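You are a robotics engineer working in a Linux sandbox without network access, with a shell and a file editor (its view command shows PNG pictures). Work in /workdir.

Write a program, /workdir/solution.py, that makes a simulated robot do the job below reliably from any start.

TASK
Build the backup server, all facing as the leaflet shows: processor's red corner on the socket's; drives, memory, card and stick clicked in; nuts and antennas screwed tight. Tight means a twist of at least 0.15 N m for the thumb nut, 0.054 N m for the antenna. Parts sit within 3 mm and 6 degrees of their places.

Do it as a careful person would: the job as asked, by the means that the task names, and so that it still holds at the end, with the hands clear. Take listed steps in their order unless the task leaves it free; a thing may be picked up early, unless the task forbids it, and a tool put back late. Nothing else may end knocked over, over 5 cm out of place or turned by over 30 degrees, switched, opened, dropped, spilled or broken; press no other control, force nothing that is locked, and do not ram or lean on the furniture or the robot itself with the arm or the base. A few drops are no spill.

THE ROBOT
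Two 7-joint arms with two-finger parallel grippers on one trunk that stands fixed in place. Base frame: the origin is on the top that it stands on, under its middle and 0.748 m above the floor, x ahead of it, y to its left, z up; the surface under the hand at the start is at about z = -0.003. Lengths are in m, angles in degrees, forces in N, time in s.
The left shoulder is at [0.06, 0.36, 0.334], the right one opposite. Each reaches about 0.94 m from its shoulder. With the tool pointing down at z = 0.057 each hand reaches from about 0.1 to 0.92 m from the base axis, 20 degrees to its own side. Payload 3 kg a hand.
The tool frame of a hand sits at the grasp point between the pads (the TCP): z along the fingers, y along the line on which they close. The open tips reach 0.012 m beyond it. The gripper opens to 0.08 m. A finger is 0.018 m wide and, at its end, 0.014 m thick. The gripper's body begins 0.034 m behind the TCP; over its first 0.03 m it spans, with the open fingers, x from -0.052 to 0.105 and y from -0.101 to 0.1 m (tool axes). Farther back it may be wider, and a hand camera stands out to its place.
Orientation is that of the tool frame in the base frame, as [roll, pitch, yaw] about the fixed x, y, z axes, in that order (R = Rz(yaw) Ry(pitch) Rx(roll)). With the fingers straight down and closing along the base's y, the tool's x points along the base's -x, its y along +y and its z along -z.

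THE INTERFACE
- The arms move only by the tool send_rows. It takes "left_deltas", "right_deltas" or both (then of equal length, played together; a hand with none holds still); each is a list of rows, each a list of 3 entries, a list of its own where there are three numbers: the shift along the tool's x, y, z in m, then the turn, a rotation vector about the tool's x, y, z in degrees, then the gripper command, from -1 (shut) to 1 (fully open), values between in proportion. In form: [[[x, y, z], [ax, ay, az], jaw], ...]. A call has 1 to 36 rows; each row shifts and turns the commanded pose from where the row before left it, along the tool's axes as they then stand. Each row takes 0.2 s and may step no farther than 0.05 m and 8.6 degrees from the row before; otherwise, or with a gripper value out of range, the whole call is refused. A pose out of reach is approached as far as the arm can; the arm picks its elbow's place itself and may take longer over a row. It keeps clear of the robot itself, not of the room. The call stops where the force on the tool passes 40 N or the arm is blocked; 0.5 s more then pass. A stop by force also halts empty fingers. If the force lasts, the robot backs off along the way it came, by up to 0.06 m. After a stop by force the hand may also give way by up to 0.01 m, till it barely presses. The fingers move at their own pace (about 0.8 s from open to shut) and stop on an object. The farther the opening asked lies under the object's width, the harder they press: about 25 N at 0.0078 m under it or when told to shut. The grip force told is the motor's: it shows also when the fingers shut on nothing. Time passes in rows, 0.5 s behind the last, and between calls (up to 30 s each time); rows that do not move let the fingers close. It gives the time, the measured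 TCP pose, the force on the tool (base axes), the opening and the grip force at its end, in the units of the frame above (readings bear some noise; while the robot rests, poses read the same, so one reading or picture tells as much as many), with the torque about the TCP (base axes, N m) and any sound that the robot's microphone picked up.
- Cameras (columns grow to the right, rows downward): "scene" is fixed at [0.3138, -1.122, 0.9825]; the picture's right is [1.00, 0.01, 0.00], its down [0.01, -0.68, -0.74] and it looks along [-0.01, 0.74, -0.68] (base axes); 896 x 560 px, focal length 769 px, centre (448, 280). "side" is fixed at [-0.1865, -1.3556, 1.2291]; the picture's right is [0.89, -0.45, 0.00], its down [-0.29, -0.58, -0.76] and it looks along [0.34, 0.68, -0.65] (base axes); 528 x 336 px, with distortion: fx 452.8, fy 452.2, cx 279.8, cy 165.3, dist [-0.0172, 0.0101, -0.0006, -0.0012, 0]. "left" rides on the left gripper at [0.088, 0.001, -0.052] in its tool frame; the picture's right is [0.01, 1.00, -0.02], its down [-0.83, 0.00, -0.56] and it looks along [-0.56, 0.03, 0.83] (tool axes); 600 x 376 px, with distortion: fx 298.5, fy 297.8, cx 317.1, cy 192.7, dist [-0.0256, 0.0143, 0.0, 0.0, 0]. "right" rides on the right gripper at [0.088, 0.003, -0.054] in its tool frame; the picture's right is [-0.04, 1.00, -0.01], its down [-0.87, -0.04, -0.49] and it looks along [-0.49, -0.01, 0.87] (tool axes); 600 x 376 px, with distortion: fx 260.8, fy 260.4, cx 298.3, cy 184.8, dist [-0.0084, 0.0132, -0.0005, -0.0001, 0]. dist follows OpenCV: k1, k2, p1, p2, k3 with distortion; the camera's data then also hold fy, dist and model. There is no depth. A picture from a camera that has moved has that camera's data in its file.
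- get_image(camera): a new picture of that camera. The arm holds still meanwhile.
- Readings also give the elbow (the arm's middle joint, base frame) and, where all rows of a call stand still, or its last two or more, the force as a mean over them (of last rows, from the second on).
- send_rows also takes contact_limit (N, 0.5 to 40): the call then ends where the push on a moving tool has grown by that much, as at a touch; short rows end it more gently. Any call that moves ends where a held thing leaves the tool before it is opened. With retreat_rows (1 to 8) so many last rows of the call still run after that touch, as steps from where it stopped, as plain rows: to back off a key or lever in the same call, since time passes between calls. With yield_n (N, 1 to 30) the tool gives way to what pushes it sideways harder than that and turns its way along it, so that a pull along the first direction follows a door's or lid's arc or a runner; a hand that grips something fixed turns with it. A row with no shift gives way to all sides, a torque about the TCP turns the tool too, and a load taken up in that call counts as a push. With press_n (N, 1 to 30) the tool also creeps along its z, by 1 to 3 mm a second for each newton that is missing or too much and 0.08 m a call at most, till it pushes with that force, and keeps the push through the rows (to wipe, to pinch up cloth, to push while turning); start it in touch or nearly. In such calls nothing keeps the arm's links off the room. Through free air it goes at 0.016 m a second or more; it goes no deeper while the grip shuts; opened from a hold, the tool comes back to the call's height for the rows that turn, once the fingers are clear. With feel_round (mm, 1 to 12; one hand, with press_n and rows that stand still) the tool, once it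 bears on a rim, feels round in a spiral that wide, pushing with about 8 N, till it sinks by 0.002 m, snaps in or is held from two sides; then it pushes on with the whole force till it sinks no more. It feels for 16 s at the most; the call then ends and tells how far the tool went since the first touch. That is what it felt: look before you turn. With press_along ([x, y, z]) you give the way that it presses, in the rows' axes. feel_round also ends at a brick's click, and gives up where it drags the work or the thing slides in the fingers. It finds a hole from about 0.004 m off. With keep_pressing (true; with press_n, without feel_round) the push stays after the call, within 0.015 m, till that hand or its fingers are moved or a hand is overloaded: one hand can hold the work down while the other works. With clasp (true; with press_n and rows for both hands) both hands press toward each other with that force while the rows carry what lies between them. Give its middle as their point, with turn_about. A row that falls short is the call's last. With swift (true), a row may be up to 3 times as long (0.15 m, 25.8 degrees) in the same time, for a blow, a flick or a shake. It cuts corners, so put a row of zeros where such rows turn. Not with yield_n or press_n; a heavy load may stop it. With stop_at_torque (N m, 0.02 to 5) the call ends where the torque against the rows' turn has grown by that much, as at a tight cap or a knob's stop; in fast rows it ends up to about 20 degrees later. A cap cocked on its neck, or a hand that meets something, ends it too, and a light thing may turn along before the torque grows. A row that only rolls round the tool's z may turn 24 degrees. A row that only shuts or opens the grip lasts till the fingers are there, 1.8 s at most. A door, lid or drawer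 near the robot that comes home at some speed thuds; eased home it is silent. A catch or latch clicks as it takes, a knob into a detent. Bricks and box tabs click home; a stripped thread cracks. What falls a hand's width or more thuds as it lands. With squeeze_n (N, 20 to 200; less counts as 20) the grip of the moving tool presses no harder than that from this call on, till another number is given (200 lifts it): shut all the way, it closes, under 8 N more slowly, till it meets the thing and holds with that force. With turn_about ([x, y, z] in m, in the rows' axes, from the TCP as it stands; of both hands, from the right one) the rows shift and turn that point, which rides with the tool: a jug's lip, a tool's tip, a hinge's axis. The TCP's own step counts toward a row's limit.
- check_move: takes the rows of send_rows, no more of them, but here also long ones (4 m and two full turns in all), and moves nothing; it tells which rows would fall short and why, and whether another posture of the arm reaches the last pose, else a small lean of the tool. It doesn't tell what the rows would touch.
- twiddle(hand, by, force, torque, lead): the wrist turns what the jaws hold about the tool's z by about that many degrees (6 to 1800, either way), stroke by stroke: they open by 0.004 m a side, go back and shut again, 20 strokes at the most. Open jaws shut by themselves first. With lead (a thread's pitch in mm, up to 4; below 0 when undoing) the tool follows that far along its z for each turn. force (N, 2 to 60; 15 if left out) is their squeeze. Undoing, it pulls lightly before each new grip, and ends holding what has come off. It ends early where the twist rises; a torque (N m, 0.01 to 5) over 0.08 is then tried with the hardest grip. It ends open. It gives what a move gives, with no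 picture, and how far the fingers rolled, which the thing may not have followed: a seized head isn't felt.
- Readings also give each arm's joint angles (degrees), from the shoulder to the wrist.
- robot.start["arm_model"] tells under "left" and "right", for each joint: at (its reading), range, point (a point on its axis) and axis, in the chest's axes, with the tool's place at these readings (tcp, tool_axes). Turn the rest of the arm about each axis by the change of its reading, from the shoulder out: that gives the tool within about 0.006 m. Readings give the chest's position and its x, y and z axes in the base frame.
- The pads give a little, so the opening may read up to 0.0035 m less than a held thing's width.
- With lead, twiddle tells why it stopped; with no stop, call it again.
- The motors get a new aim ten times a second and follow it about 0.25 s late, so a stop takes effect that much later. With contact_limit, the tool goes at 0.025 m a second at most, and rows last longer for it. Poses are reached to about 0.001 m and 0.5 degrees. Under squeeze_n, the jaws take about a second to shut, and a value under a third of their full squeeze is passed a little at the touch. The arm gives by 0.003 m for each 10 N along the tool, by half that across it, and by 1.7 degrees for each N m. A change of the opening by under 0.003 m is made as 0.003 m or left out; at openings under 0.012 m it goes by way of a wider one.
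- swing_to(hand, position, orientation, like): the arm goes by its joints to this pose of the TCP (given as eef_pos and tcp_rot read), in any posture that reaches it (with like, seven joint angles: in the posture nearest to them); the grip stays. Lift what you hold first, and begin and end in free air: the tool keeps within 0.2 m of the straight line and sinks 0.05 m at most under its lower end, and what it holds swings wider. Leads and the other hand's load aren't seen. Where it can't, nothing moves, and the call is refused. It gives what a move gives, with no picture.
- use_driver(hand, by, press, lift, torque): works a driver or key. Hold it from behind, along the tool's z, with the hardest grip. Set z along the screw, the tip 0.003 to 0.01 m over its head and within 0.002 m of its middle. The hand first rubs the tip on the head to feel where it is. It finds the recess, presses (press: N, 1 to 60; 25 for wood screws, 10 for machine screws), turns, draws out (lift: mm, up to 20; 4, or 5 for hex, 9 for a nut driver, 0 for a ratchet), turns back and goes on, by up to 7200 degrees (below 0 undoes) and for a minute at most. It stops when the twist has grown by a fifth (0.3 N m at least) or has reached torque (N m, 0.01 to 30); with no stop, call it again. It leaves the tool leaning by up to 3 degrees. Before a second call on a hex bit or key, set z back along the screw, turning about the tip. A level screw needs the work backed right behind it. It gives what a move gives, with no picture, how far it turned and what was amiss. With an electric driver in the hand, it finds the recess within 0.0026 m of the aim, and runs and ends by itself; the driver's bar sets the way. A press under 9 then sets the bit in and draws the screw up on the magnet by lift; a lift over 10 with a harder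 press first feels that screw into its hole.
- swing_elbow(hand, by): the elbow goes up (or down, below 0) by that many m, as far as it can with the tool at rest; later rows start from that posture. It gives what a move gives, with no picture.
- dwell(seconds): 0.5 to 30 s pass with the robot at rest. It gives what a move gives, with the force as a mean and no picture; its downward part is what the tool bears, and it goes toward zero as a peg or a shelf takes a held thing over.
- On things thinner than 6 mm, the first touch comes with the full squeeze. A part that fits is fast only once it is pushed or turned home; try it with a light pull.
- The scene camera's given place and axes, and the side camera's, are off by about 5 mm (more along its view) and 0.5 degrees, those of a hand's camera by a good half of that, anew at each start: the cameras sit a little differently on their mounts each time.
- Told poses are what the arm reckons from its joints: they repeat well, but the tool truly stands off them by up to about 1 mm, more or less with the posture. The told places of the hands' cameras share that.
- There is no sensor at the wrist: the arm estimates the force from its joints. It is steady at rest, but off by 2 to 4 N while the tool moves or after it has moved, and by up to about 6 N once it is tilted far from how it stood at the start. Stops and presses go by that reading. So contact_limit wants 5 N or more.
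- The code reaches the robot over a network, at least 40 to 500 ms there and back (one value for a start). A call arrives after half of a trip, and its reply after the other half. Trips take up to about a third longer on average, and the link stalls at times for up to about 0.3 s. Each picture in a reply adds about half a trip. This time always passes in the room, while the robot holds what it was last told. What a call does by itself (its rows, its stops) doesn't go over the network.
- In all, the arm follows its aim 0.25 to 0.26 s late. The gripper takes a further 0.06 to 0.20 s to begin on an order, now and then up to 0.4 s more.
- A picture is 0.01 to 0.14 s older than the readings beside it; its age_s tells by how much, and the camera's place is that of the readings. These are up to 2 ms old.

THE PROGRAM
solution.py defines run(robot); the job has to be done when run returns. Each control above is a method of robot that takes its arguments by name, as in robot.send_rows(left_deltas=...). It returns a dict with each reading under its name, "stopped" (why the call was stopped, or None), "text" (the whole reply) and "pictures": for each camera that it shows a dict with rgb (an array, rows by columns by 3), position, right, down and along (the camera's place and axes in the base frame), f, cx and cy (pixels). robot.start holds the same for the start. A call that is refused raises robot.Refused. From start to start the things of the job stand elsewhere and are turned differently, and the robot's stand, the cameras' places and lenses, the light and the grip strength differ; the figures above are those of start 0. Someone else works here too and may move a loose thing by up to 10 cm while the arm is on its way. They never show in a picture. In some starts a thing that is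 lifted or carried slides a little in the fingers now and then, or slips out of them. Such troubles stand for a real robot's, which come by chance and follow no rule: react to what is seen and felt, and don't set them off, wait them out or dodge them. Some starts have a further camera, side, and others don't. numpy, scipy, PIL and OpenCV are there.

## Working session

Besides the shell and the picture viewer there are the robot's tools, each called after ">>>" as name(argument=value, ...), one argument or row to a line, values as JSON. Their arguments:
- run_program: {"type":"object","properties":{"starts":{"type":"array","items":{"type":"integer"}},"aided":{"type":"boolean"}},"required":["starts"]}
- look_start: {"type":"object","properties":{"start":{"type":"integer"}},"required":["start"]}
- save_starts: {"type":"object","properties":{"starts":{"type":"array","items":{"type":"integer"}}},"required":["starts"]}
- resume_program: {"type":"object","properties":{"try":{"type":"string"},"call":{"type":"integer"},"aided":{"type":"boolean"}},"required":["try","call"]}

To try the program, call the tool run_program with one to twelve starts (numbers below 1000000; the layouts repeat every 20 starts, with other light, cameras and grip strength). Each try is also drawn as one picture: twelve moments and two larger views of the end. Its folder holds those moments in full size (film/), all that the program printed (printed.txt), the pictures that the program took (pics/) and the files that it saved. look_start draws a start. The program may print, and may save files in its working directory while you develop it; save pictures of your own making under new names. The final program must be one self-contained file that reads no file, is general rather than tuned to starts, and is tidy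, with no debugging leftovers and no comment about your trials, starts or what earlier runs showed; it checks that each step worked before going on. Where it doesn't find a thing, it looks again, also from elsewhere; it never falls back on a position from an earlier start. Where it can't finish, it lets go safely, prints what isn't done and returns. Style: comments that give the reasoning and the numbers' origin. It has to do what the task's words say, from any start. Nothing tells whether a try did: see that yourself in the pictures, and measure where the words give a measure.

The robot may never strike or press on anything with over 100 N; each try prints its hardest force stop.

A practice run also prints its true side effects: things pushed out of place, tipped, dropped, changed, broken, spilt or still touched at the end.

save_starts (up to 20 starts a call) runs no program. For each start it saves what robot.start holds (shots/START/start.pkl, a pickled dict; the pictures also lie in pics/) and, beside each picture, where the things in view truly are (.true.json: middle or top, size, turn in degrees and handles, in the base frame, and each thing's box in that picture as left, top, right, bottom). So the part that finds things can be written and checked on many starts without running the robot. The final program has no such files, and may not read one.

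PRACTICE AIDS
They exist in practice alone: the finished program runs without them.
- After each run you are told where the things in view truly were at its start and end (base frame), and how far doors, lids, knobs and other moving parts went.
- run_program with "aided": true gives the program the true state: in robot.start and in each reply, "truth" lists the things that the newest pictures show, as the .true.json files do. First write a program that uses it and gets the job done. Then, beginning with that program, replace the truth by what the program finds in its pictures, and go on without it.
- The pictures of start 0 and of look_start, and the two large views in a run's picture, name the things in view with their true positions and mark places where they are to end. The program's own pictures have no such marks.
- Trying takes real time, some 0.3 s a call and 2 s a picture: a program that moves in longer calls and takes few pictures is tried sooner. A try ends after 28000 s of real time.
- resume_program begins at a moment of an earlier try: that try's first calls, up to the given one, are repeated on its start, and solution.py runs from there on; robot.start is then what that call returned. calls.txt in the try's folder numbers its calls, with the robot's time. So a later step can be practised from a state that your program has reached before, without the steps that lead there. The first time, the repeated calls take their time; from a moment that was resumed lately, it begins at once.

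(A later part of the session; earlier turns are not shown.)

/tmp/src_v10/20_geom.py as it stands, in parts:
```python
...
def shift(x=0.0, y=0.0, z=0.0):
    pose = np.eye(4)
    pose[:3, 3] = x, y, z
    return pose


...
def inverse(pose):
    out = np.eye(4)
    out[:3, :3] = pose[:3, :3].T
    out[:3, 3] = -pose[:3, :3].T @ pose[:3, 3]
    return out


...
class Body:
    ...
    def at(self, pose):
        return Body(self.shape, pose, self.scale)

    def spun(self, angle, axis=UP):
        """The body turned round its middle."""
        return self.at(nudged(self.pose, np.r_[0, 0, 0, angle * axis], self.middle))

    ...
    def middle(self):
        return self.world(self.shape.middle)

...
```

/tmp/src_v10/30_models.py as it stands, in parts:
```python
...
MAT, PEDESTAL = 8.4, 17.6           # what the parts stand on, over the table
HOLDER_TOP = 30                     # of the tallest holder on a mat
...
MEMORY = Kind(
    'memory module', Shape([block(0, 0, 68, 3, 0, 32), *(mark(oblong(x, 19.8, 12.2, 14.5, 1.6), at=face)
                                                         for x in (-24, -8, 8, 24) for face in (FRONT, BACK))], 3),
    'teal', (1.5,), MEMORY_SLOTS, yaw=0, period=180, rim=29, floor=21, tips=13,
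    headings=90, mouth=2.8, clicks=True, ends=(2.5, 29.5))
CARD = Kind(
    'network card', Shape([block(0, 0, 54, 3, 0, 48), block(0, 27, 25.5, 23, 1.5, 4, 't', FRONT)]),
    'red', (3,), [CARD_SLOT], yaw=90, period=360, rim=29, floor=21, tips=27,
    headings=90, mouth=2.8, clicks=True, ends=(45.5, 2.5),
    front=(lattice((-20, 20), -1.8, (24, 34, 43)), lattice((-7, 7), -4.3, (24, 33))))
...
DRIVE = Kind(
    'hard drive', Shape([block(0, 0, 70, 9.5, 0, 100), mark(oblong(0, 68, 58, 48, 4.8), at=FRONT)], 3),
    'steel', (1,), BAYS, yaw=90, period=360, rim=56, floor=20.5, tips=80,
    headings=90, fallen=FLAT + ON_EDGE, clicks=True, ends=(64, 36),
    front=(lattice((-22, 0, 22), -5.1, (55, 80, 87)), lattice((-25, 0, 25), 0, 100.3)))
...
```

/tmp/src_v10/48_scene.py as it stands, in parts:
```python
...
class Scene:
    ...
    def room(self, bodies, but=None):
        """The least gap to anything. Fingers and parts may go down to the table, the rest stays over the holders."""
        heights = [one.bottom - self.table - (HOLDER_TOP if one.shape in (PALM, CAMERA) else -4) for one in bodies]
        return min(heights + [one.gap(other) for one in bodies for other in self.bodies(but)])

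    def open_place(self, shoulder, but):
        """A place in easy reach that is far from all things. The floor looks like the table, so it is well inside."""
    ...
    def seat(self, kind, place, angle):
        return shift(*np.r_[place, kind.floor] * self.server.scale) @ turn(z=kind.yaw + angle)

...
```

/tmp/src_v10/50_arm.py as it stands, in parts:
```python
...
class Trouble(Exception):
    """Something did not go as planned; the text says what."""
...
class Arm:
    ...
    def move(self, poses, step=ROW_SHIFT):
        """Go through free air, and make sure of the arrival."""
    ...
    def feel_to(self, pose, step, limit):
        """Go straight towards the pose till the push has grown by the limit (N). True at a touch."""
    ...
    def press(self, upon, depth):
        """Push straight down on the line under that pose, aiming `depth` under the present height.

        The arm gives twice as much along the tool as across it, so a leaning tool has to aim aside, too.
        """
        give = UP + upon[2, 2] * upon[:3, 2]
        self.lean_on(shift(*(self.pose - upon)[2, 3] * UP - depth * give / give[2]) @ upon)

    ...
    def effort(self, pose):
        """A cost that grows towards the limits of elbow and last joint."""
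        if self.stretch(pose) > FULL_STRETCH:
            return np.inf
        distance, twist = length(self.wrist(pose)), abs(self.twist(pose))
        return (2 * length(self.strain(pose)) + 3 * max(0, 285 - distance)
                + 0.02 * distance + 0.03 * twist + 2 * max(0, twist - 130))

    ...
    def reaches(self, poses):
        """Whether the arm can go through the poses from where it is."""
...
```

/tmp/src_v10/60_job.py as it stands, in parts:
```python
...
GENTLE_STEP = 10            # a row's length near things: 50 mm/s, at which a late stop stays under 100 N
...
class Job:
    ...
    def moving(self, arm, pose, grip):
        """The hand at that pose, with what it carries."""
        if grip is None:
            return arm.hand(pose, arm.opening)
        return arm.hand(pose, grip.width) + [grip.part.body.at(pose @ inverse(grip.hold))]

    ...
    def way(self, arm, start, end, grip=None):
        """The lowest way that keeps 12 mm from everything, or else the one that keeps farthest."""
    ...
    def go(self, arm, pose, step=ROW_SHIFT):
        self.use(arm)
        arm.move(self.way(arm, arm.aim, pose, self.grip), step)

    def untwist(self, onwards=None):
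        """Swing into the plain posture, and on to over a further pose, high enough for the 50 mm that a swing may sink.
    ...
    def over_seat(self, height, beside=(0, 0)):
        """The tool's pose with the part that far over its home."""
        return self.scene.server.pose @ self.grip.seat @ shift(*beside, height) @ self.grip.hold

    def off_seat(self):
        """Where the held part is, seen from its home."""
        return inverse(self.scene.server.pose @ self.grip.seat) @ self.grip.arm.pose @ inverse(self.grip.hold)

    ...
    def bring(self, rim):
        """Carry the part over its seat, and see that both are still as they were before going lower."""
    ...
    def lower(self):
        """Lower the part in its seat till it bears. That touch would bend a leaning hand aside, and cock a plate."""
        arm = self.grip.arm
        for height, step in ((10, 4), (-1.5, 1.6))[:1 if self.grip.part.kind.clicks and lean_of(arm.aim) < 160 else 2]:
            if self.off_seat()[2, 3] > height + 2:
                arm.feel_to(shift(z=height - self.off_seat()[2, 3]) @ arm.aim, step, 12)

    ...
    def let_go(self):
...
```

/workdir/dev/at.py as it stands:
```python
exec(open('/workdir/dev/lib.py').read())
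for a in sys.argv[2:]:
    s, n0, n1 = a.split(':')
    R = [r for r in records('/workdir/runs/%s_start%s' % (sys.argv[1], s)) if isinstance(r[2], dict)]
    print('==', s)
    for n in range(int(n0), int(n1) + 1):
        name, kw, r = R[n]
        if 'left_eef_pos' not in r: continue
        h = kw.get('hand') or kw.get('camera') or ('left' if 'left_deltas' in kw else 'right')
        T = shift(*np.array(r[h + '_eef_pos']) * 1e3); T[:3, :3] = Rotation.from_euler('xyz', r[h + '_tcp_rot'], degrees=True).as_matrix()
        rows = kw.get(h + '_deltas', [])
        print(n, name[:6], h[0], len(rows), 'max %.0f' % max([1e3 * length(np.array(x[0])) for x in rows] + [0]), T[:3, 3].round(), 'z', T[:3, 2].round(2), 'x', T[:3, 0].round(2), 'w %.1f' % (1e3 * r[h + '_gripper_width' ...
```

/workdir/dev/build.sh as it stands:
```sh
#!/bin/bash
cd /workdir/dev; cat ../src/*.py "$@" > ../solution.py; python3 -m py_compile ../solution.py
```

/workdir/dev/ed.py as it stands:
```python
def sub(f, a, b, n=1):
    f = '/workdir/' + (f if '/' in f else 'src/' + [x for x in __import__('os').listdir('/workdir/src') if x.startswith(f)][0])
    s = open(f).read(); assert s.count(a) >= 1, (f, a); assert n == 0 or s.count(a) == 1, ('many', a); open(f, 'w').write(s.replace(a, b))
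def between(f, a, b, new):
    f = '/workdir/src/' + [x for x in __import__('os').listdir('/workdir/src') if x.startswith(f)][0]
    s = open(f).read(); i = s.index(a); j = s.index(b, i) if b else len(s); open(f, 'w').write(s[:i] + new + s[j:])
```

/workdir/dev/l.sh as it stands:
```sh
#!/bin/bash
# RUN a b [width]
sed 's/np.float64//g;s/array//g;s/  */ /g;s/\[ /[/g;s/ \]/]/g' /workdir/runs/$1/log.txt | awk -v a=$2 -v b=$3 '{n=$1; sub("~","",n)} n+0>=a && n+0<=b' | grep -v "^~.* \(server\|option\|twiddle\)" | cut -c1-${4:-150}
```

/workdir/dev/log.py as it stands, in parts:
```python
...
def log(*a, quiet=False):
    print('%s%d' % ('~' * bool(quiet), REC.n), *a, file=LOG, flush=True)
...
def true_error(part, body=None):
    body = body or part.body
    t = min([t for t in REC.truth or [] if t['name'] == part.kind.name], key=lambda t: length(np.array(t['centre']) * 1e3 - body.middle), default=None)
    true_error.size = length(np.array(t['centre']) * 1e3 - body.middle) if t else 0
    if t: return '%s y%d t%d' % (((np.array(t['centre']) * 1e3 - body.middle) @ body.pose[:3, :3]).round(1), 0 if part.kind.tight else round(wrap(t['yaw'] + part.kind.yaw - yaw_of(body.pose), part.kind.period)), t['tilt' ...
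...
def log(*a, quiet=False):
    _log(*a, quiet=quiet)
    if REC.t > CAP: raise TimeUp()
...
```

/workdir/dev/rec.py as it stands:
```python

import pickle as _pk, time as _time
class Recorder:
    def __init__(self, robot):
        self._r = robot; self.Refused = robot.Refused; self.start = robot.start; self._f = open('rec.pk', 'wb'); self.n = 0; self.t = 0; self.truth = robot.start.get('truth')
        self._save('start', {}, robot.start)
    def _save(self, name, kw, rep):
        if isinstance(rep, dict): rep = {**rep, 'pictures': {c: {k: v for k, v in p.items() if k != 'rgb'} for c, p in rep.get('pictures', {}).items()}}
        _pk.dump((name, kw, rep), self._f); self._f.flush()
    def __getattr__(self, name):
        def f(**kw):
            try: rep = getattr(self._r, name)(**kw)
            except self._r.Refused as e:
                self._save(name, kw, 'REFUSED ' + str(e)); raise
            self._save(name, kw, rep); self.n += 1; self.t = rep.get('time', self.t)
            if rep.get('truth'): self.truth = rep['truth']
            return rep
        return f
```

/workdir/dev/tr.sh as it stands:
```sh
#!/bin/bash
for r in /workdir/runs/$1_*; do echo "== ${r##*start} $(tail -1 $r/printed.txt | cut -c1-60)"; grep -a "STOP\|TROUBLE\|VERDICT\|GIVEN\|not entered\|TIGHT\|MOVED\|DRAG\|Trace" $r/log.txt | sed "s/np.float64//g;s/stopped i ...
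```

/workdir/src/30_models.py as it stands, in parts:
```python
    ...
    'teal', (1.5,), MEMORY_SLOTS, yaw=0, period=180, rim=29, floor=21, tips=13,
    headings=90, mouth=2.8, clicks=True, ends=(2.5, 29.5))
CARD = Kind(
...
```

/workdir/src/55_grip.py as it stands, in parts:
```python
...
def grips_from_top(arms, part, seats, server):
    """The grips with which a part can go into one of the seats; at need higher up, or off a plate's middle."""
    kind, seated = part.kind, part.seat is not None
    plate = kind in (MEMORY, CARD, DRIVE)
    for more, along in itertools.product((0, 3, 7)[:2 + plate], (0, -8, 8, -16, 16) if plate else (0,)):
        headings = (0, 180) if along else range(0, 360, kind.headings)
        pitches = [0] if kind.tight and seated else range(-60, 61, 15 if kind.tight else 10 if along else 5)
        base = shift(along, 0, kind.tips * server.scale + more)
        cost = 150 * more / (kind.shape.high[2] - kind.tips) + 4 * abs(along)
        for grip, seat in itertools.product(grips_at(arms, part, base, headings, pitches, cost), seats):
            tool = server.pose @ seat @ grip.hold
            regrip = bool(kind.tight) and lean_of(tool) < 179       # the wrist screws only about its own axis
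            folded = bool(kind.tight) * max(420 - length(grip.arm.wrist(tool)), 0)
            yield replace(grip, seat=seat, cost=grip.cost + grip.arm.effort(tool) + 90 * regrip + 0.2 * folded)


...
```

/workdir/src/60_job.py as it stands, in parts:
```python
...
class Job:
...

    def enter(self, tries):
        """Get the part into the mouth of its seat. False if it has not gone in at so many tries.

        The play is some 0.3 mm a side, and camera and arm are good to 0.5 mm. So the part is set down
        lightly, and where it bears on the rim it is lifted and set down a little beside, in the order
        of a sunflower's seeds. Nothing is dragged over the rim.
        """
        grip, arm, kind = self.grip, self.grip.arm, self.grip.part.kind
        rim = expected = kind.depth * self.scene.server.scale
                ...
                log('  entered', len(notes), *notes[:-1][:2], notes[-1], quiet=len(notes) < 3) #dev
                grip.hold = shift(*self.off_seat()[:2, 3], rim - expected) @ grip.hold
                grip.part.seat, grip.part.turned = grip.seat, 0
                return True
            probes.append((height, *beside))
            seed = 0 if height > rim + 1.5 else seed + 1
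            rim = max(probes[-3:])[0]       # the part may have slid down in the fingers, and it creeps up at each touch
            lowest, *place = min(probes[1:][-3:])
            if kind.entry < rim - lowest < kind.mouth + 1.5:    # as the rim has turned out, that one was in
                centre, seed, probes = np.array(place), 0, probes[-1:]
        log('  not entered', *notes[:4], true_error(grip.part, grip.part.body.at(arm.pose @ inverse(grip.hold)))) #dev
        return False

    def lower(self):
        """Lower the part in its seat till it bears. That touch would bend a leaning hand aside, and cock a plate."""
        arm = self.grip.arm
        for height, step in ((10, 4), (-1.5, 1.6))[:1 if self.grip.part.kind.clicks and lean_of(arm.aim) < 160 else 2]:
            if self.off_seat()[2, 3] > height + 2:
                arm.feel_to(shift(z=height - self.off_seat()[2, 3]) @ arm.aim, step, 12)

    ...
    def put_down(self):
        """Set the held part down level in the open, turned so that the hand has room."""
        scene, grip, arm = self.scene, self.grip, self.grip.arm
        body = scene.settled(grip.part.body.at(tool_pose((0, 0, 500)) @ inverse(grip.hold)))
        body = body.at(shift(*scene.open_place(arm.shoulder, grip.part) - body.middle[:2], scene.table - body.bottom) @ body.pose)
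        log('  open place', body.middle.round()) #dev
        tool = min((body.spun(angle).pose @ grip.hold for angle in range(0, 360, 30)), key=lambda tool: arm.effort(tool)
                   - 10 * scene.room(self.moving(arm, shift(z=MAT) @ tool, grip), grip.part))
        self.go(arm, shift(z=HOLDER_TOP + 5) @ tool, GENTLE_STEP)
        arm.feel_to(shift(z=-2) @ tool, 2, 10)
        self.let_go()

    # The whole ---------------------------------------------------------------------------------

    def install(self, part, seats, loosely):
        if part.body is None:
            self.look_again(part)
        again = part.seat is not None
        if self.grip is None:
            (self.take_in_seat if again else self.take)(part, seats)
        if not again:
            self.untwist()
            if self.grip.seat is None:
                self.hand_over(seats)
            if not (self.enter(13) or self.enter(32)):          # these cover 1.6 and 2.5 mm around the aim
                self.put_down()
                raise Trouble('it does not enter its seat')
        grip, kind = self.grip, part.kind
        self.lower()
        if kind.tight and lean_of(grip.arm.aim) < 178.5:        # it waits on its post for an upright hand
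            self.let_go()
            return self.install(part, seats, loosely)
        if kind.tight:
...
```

```bash
cd /workdir && cat > /tmp/e.py <<'E'
exec(open('/workdir/dev/ed.py').read())
sub('30', "mouth=2.8", "mouth=2.0", 0)
sub('55', "(0, -8, 8, -16, 16) if plate else (0,)):", "(0, -8, 8, -16, 16)[:offsets]):")
sub('55', "    plate = kind in (MEMORY, CARD, DRIVE)\n", "    plate = kind in (MEMORY, CARD, DRIVE)\n    offsets = 3 if kind is CARD else 5 if plate else 1              # a pad on its chip's edge would skew the card\n")
between('60', "    def enter(self, tries):", "    def lower(self):", '''    def probe(self, rim, beside):
        """Set the part down lightly, that far beside its seat, and give the height at which it stays."""
        arm, kind = self.grip.arm, self.grip.part.kind
        over = max(self.off_seat()[2, 3], rim + 4)
        arm.move([shift(z=over - self.off_seat()[2, 3]) @ arm.pose, self.over_seat(over, beside)], 4)
        arm.feel_to(self.over_seat(rim - min(kind.mouth + 1, 4.5), beside), 1.6, 14)
        return self.off_seat()[2, 3]

    def sinks_on(self):
        """Whether a plate gives under some 8 N more, as it does in its slot and not on the rim."""
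        arm, before = self.grip.arm, self.off_seat()[2, 3]
        upon = arm.aim
        for depth in (4, 5):
            arm.press(upon, depth)
        sunk = before - self.off_seat()[2, 3]
        arm.press(upon, 0)
        log('  sunk', round(sunk, 1), quiet=sunk > 1) #dev
        return sunk > 0.6

    def enter(self, tries):
        """Get the part into the mouth of its seat. False if it has not gone in at so many tries.

        The play is some 0.3 mm a side, and camera and arm are good to 0.5 mm. So the part is set down
        lightly, and where it bears on the rim it is lifted and set down a little beside, in the order
        of a sunflower's seeds. Nothing is dragged over the rim.
        """
        grip, kind = self.grip, self.grip.part.kind
        rim = expected = kind.depth * self.scene.server.scale - 0.2
        self.bring(rim)
        centre, beside, seed, probes = np.zeros(2), np.zeros(2), 0, [(rim, 0, 0)]
        notes = [] #dev
        for count in range(1, tries + 1):
            height = self.probe(rim, beside)
            notes.append(np.r_[self.off_seat()[:2, 3], height - expected].round(1)) #dev
            if 'snap' in grip.arm.heard or height < rim - kind.entry and (kind.mouth > 3 or self.sinks_on()):
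                log('  entered', len(notes), *notes[:-1][:3], notes[-1], quiet=len(notes) < 4) #dev
                grip.hold = shift(*self.off_seat()[:2, 3], rim - expected) @ grip.hold
                grip.part.seat, grip.part.turned = grip.seat, 0
                return True
            probes.append((height, *beside))
            seed = 0 if height > rim + 1.5 else seed + 1
            rim = max(probes[-3:])[0]       # the part may have slid down in the fingers, and it creeps up at each touch
            lowest, *place = min(probes[1:][-3:])
            if kind.entry < rim - lowest < kind.mouth + 1.5 and lowest < height:    # as the rim turns out, that was in
                centre, seed, probes = np.array(place), 0, probes[-1:]
            beside = centre + 0.45 * np.sqrt(seed) * np.array([np.cos(2.4 * count), np.sin(2.4 * count)])
            if count == 1 and height < rim - 0.3:               # in the mouth, or on a low rim? Feel the rim for sure
                beside = np.array([0, 1.6])
        log('  not entered', *notes[:4], true_error(grip.part, grip.part.body.at(grip.arm.pose @ inverse(grip.hold)))) #dev
        return False

''')
sub('60', "            if not (self.enter(13) or self.enter(32)):          # these cover 1.6 and 2.5 mm around the aim", "            if not any(map(self.enter, (10, 14, 22))):          # these cover 1.4 to 2.1 mm round the aim")
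between('60', "        body = body.at(shift(*scene.open_place(", "    # The whole ----", '''        for _ in range(3):
            step = np.r_[scene.open_place(arm.shoulder, grip.part) - body.middle[:2], scene.table - body.bottom]
            body = body.at(shift(*step) @ body.pose)
            log('  open place', body.middle.round()) #dev
            tools = sorted((body.spun(angle).pose @ grip.hold for angle in range(0, 360, 30)), key=lambda tool: arm.effort(tool)
                           - 10 * min(scene.room(self.moving(arm, shift(z=MAT) @ tool, grip), grip.part), 10))
            for tool in tools[:5]:
                over = shift(z=HOLDER_TOP + 5) @ tool
                if arm.reaches(self.way(arm, arm.aim, over, grip) + [tool]):
                    self.go(arm, over, GENTLE_STEP)
                    arm.feel_to(shift(z=-2) @ tool, 1.6, 10)
                    return self.let_go()
            self.untwist()
        raise Trouble('there is no place to set it down')

''')
E
python3 /tmp/e.py; f() { bash dev/l.sh 041_start$1 $2 $3 130 | grep -v " pre \|broadside\|TROUBLE stopped\|located\|width\|held "; }; f 206 940 970; f 218 915 937; python3 dev/at.py 041 206:965:968 218:933:936 202:365:367 | cut -c1-140 | sed 's/  */ /g'; python3 dev/at.py 040 190:161:163 | cut -c1-140 | sed 's/  */ /g'
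```

```text
941 twiddle [-0.4 -0.5 -0.1] the twist at the wrist rose to the torqu 2.0
943 == boot stick [250. -336. 32.] 1690s
~945 untwist 120 [-26. 17. 100. 148. -27. 38. -110.] [75. -16. 2. 143. 1. 53. -130.]
945 option (73, (3.1)) left w 8 lean 20 along 0
950 option (79, (3.1)) left w 8 lean 25 along 0
951 option (107, (3.1)) left w 8 lean 20 along 0
952 option (113, (3.1)) left w 8 lean 25 along 0
953 option (135, (13.4)) left w 8 lean 20 along 0
954 option (142, (11.5)) left w 8 lean 25 along 0
955 option (150, (7.2)) left w 8 lean 30 along 0
956 option (157, (3.2)) left w 8 lean 35 along 0
967 TROUBLE the hand fell short
970 == boot stick [250. -337. 32.] 1733s
970 option (73, (7.7)) left w 8 lean 20 along 0
915 pushed 3 ((3.1), 3) ((3.1), 6) ((3.0), 10) [-1.6 -3.8] [-0.1 -0. 3. -0. -0.1 -0.] lean 0
~917 stroke 90 180 -6
935 TROUBLE the hand fell short
== 206
966 send_r l 1 max 0 [ 255. -336. 124.] z [-0.09 -0.01 -1. ] x [ 0.22 -0.98 -0.01] w 19.7 [-0. 0. 1.] [ 36 61 54 80 -46 64 -16
967 send_r l 5 max 8 [ 253. -336. 105.] z [-0.07 -0.29 -0.95] x [ 0.09 -0.95 0.29] w 19.7 [-0. 0. 1.] [ 29 60 53 94 -56 39 -16
968 send_r l 1 max 0 [ 253. -336. 105.] z [-0.07 -0.29 -0.95] x [ 0.09 -0.95 0.29] w 19.7 [-0. 0. 1.] [ 29 60 53 94 -56 39 -16
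== 218
933 send_r r 1 max 0 [ 223. -135. 110.] z [ 0. -0. -1.] x [-0.99 -0.16 -0. ] w 17.0 [ 0. -0. 1.] [101 -24 -65 174 -54 27 80] 
934 send_r r 8 max 0 [ 223. -135. 110.] z [ 0. -0. -1.] x [-0.99 -0.16 -0. ] w 17.0 [ 0. -0. 1.] [101 -24 -65 174 -54 27 80] 
935 send_r r 1 max 0 [ 223. -135. 110.] z [ 0. -0. -1.] x [-0.99 -0.16 -0. ] w 17.0 [ 0. -0. 1.] [101 -24 -65 174 -54 27 80] 
936 send_r r 1 max 0 [ 223. -135. 110.] z [ 0. -0. -1.] x [-0.99 -0.16 -0. ] w 17.0 [ 0. -0. 1.] [101 -24 -65 174 -54 27 80] 
== 202
365 send_r l 6 max 1 [179. 81. 56.] z [-0. 0.26 -0.97] x [ 0. -0.97 -0.26] w 64.4 [-0. 3. -0.] [ 36 7 29 162 -22 27 -184] 
366 send_r l 3 max 2 [180. 82. 58.] z [-0. 0.26 -0.97] x [ 0. -0.97 -0.26] w 64.4 [-2. 1. -3.] [ 36 6 29 163 -21 27 -185] 
367 send_r l 1 max 3 [180. 81. 64.] z [-0. 0.25 -0.97] x [ 0.01 -0.97 -0.25] w 64.4 [-2. -0. 1.] [ 36 5 30 163 -18 27 -186] 
== 190
161 send_r r 6 max 2 [246. 18. 52.] z [-0. 0. -1.] x [-0.52 -0.86 0. ] w 70.9 [-2. 0. 10.] [ 27 20 30 149 -35 17 30] 
162 send_r r 3 max 4 [246. 18. 52.] z [-0.01 -0. -1. ] x [-0.52 -0.86 0.01] w 70.9 [-2. -0. -8.] [ 26 20 30 149 -34 17 30] 
163 send_r r 2 max 2 [250. 19. 59.] z [ 0. -0. -1.] x [-0.52 -0.85 -0. ] w 70.9 [ 0. -1. -1.] [ 26 18 31 149 -33 18 29] 
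```

```bash
cd /workdir && cat > /tmp/e.py <<'E'
exec(open('/workdir/dev/ed.py').read())
between('60', "    def sinks_on(self):", "    def enter(self, tries):", '''    def sinks_under(self, height):
        """Whether some 15 N get the part lower than that."""
        arm, upon = self.grip.arm, self.grip.arm.aim
        for depth in (4, 5):
            arm.press(upon, depth)
        reached = self.off_seat()[2, 3]
        arm.press(upon, 0)
        log('  sunk', round(height - reached, 1), quiet=height - reached > .5) #dev
        return reached < height

''')
sub('60', '''            if 'snap' in grip.arm.heard or height < rim - kind.entry and (kind.mouth > 3 or self.sinks_on()):
''', '''            if kind in (MEMORY, CARD) and height < rim - kind.entry and not self.sinks_under(max(height - 0.6, rim - 2.6)):
                rim, probes = height, [(height, 0, 0)]          # their mouths are too shallow to go by the height alone
            if 'snap' in grip.arm.heard or height < rim - kind.entry:
''')
sub('60', " < kind.mouth + 1.5 and lowest < height:    # as the rim turns out, that was in", " < kind.mouth + 1.5:    # as the rim has turned out, that one was in")
E
python3 /tmp/e.py; cat dev/log.py | head -60 | cut -c1-150 | grep -n "CAP\|def "; cat dev/drop.py
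```

```text
3:def start_log(robot):
6:def log(*a, quiet=False):
8:def six(T): return np.r_[T[:3, 3], rotvec(T)].round(1)
9:def dump_cal(job): _pk.dump((job.scene.server.pose, job.scene.server.scale, {a.name: a.mount.error for a in job.arms}, {a.name: a.mount.white for a in
10:def true_error(part, body=None):
15:def show(job, name):
19:CAP = 3000
21:def log(*a, quiet=False):
23:    if REC.t > CAP: raise TimeUp()
25:def run(robot):
30:def note_truth(job):
41:def look_(job, arm):
45:def build_(job):
52:def dump_case(job, part, views, area):
57:def alook_(arm):
RNG = np.random.default_rng(int(_time.time()))
_bring = Job.bring
def bring_(job, rim):
    g = job.grip; a = g.arm
    if not getattr(g.part, 'dropped', 0) and RNG.random() < 0.8:
        g.part.dropped = 1
        top = job.over_seat(CLEAR_HEIGHT - g.seat[2, 3]); way = job.way(a, a.aim, top, g) + [job.over_seat(rim + 16)]
        poses = [p for x, y in zip([a.aim] + way, way) for p in line(x, y, 30)]
        k = RNG.integers(1, len(poses) + 1); poses = (poses + poses[-1:] * 3)[:k + 2]
        if len(poses) > 8: a.follow(poses[:-6], 30); poses = poses[-6:]
        rows, aim = a.rows([p for x, y in zip([a.aim] + poses, poses) for p in line(x, y, 40)], a.aim)
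        for r in rows[-2:]: r[2] = min(2 * (g.width + 14) / WIDEST - 1, 1)
        a.call('send_rows', **{a.name + '_deltas': rows}); a.aim = a.pose; a.set_jaws(0)
        log('  DROP', g.part.kind.name, a.pose[:3, 3].round())
        raise Trouble('the held thing left the tool (test)')
    _bring(job, rim)
Job.bring = bring_
Job.run_down = lambda *a: None
Job.tighten = lambda *a: True
_again = Job.look_again
def again_(job, part):
    try: _again(job, part)
    except Trouble:
        part.futile = getattr(part, 'futile', 0) + 1
        if part.futile >= 2: job.scene.parts.remove(part); raise KeyError('futile') from None
        raise
Job.look_again = again_
ATTEMPTS = 11
_choose = Job.choose
def choose_(job, part, seats):
    if part.body is None: job.look_again(part)
    if part.was_lost and not hasattr(part, 'tested'):
        part.tested = 1
        if RNG.random() < 0.2: job.untwist(); log('  forced drag'); job.drag(part)
    return _choose(job, part, seats)
Job.choose = choose_
CAP = 3300
```

```bash
cd /workdir && echo "LEAFLET_ORDER = [MEMORY, CARD]" > dev/plates.py; bash dev/build.sh rec.py log.py plates.py; python3 dev/names.py | grep -v "REC\|LOG"; cp -r src /tmp/src_v11
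```

```text
unused ['_time']
attrs {'sum'}
unused methods []
```

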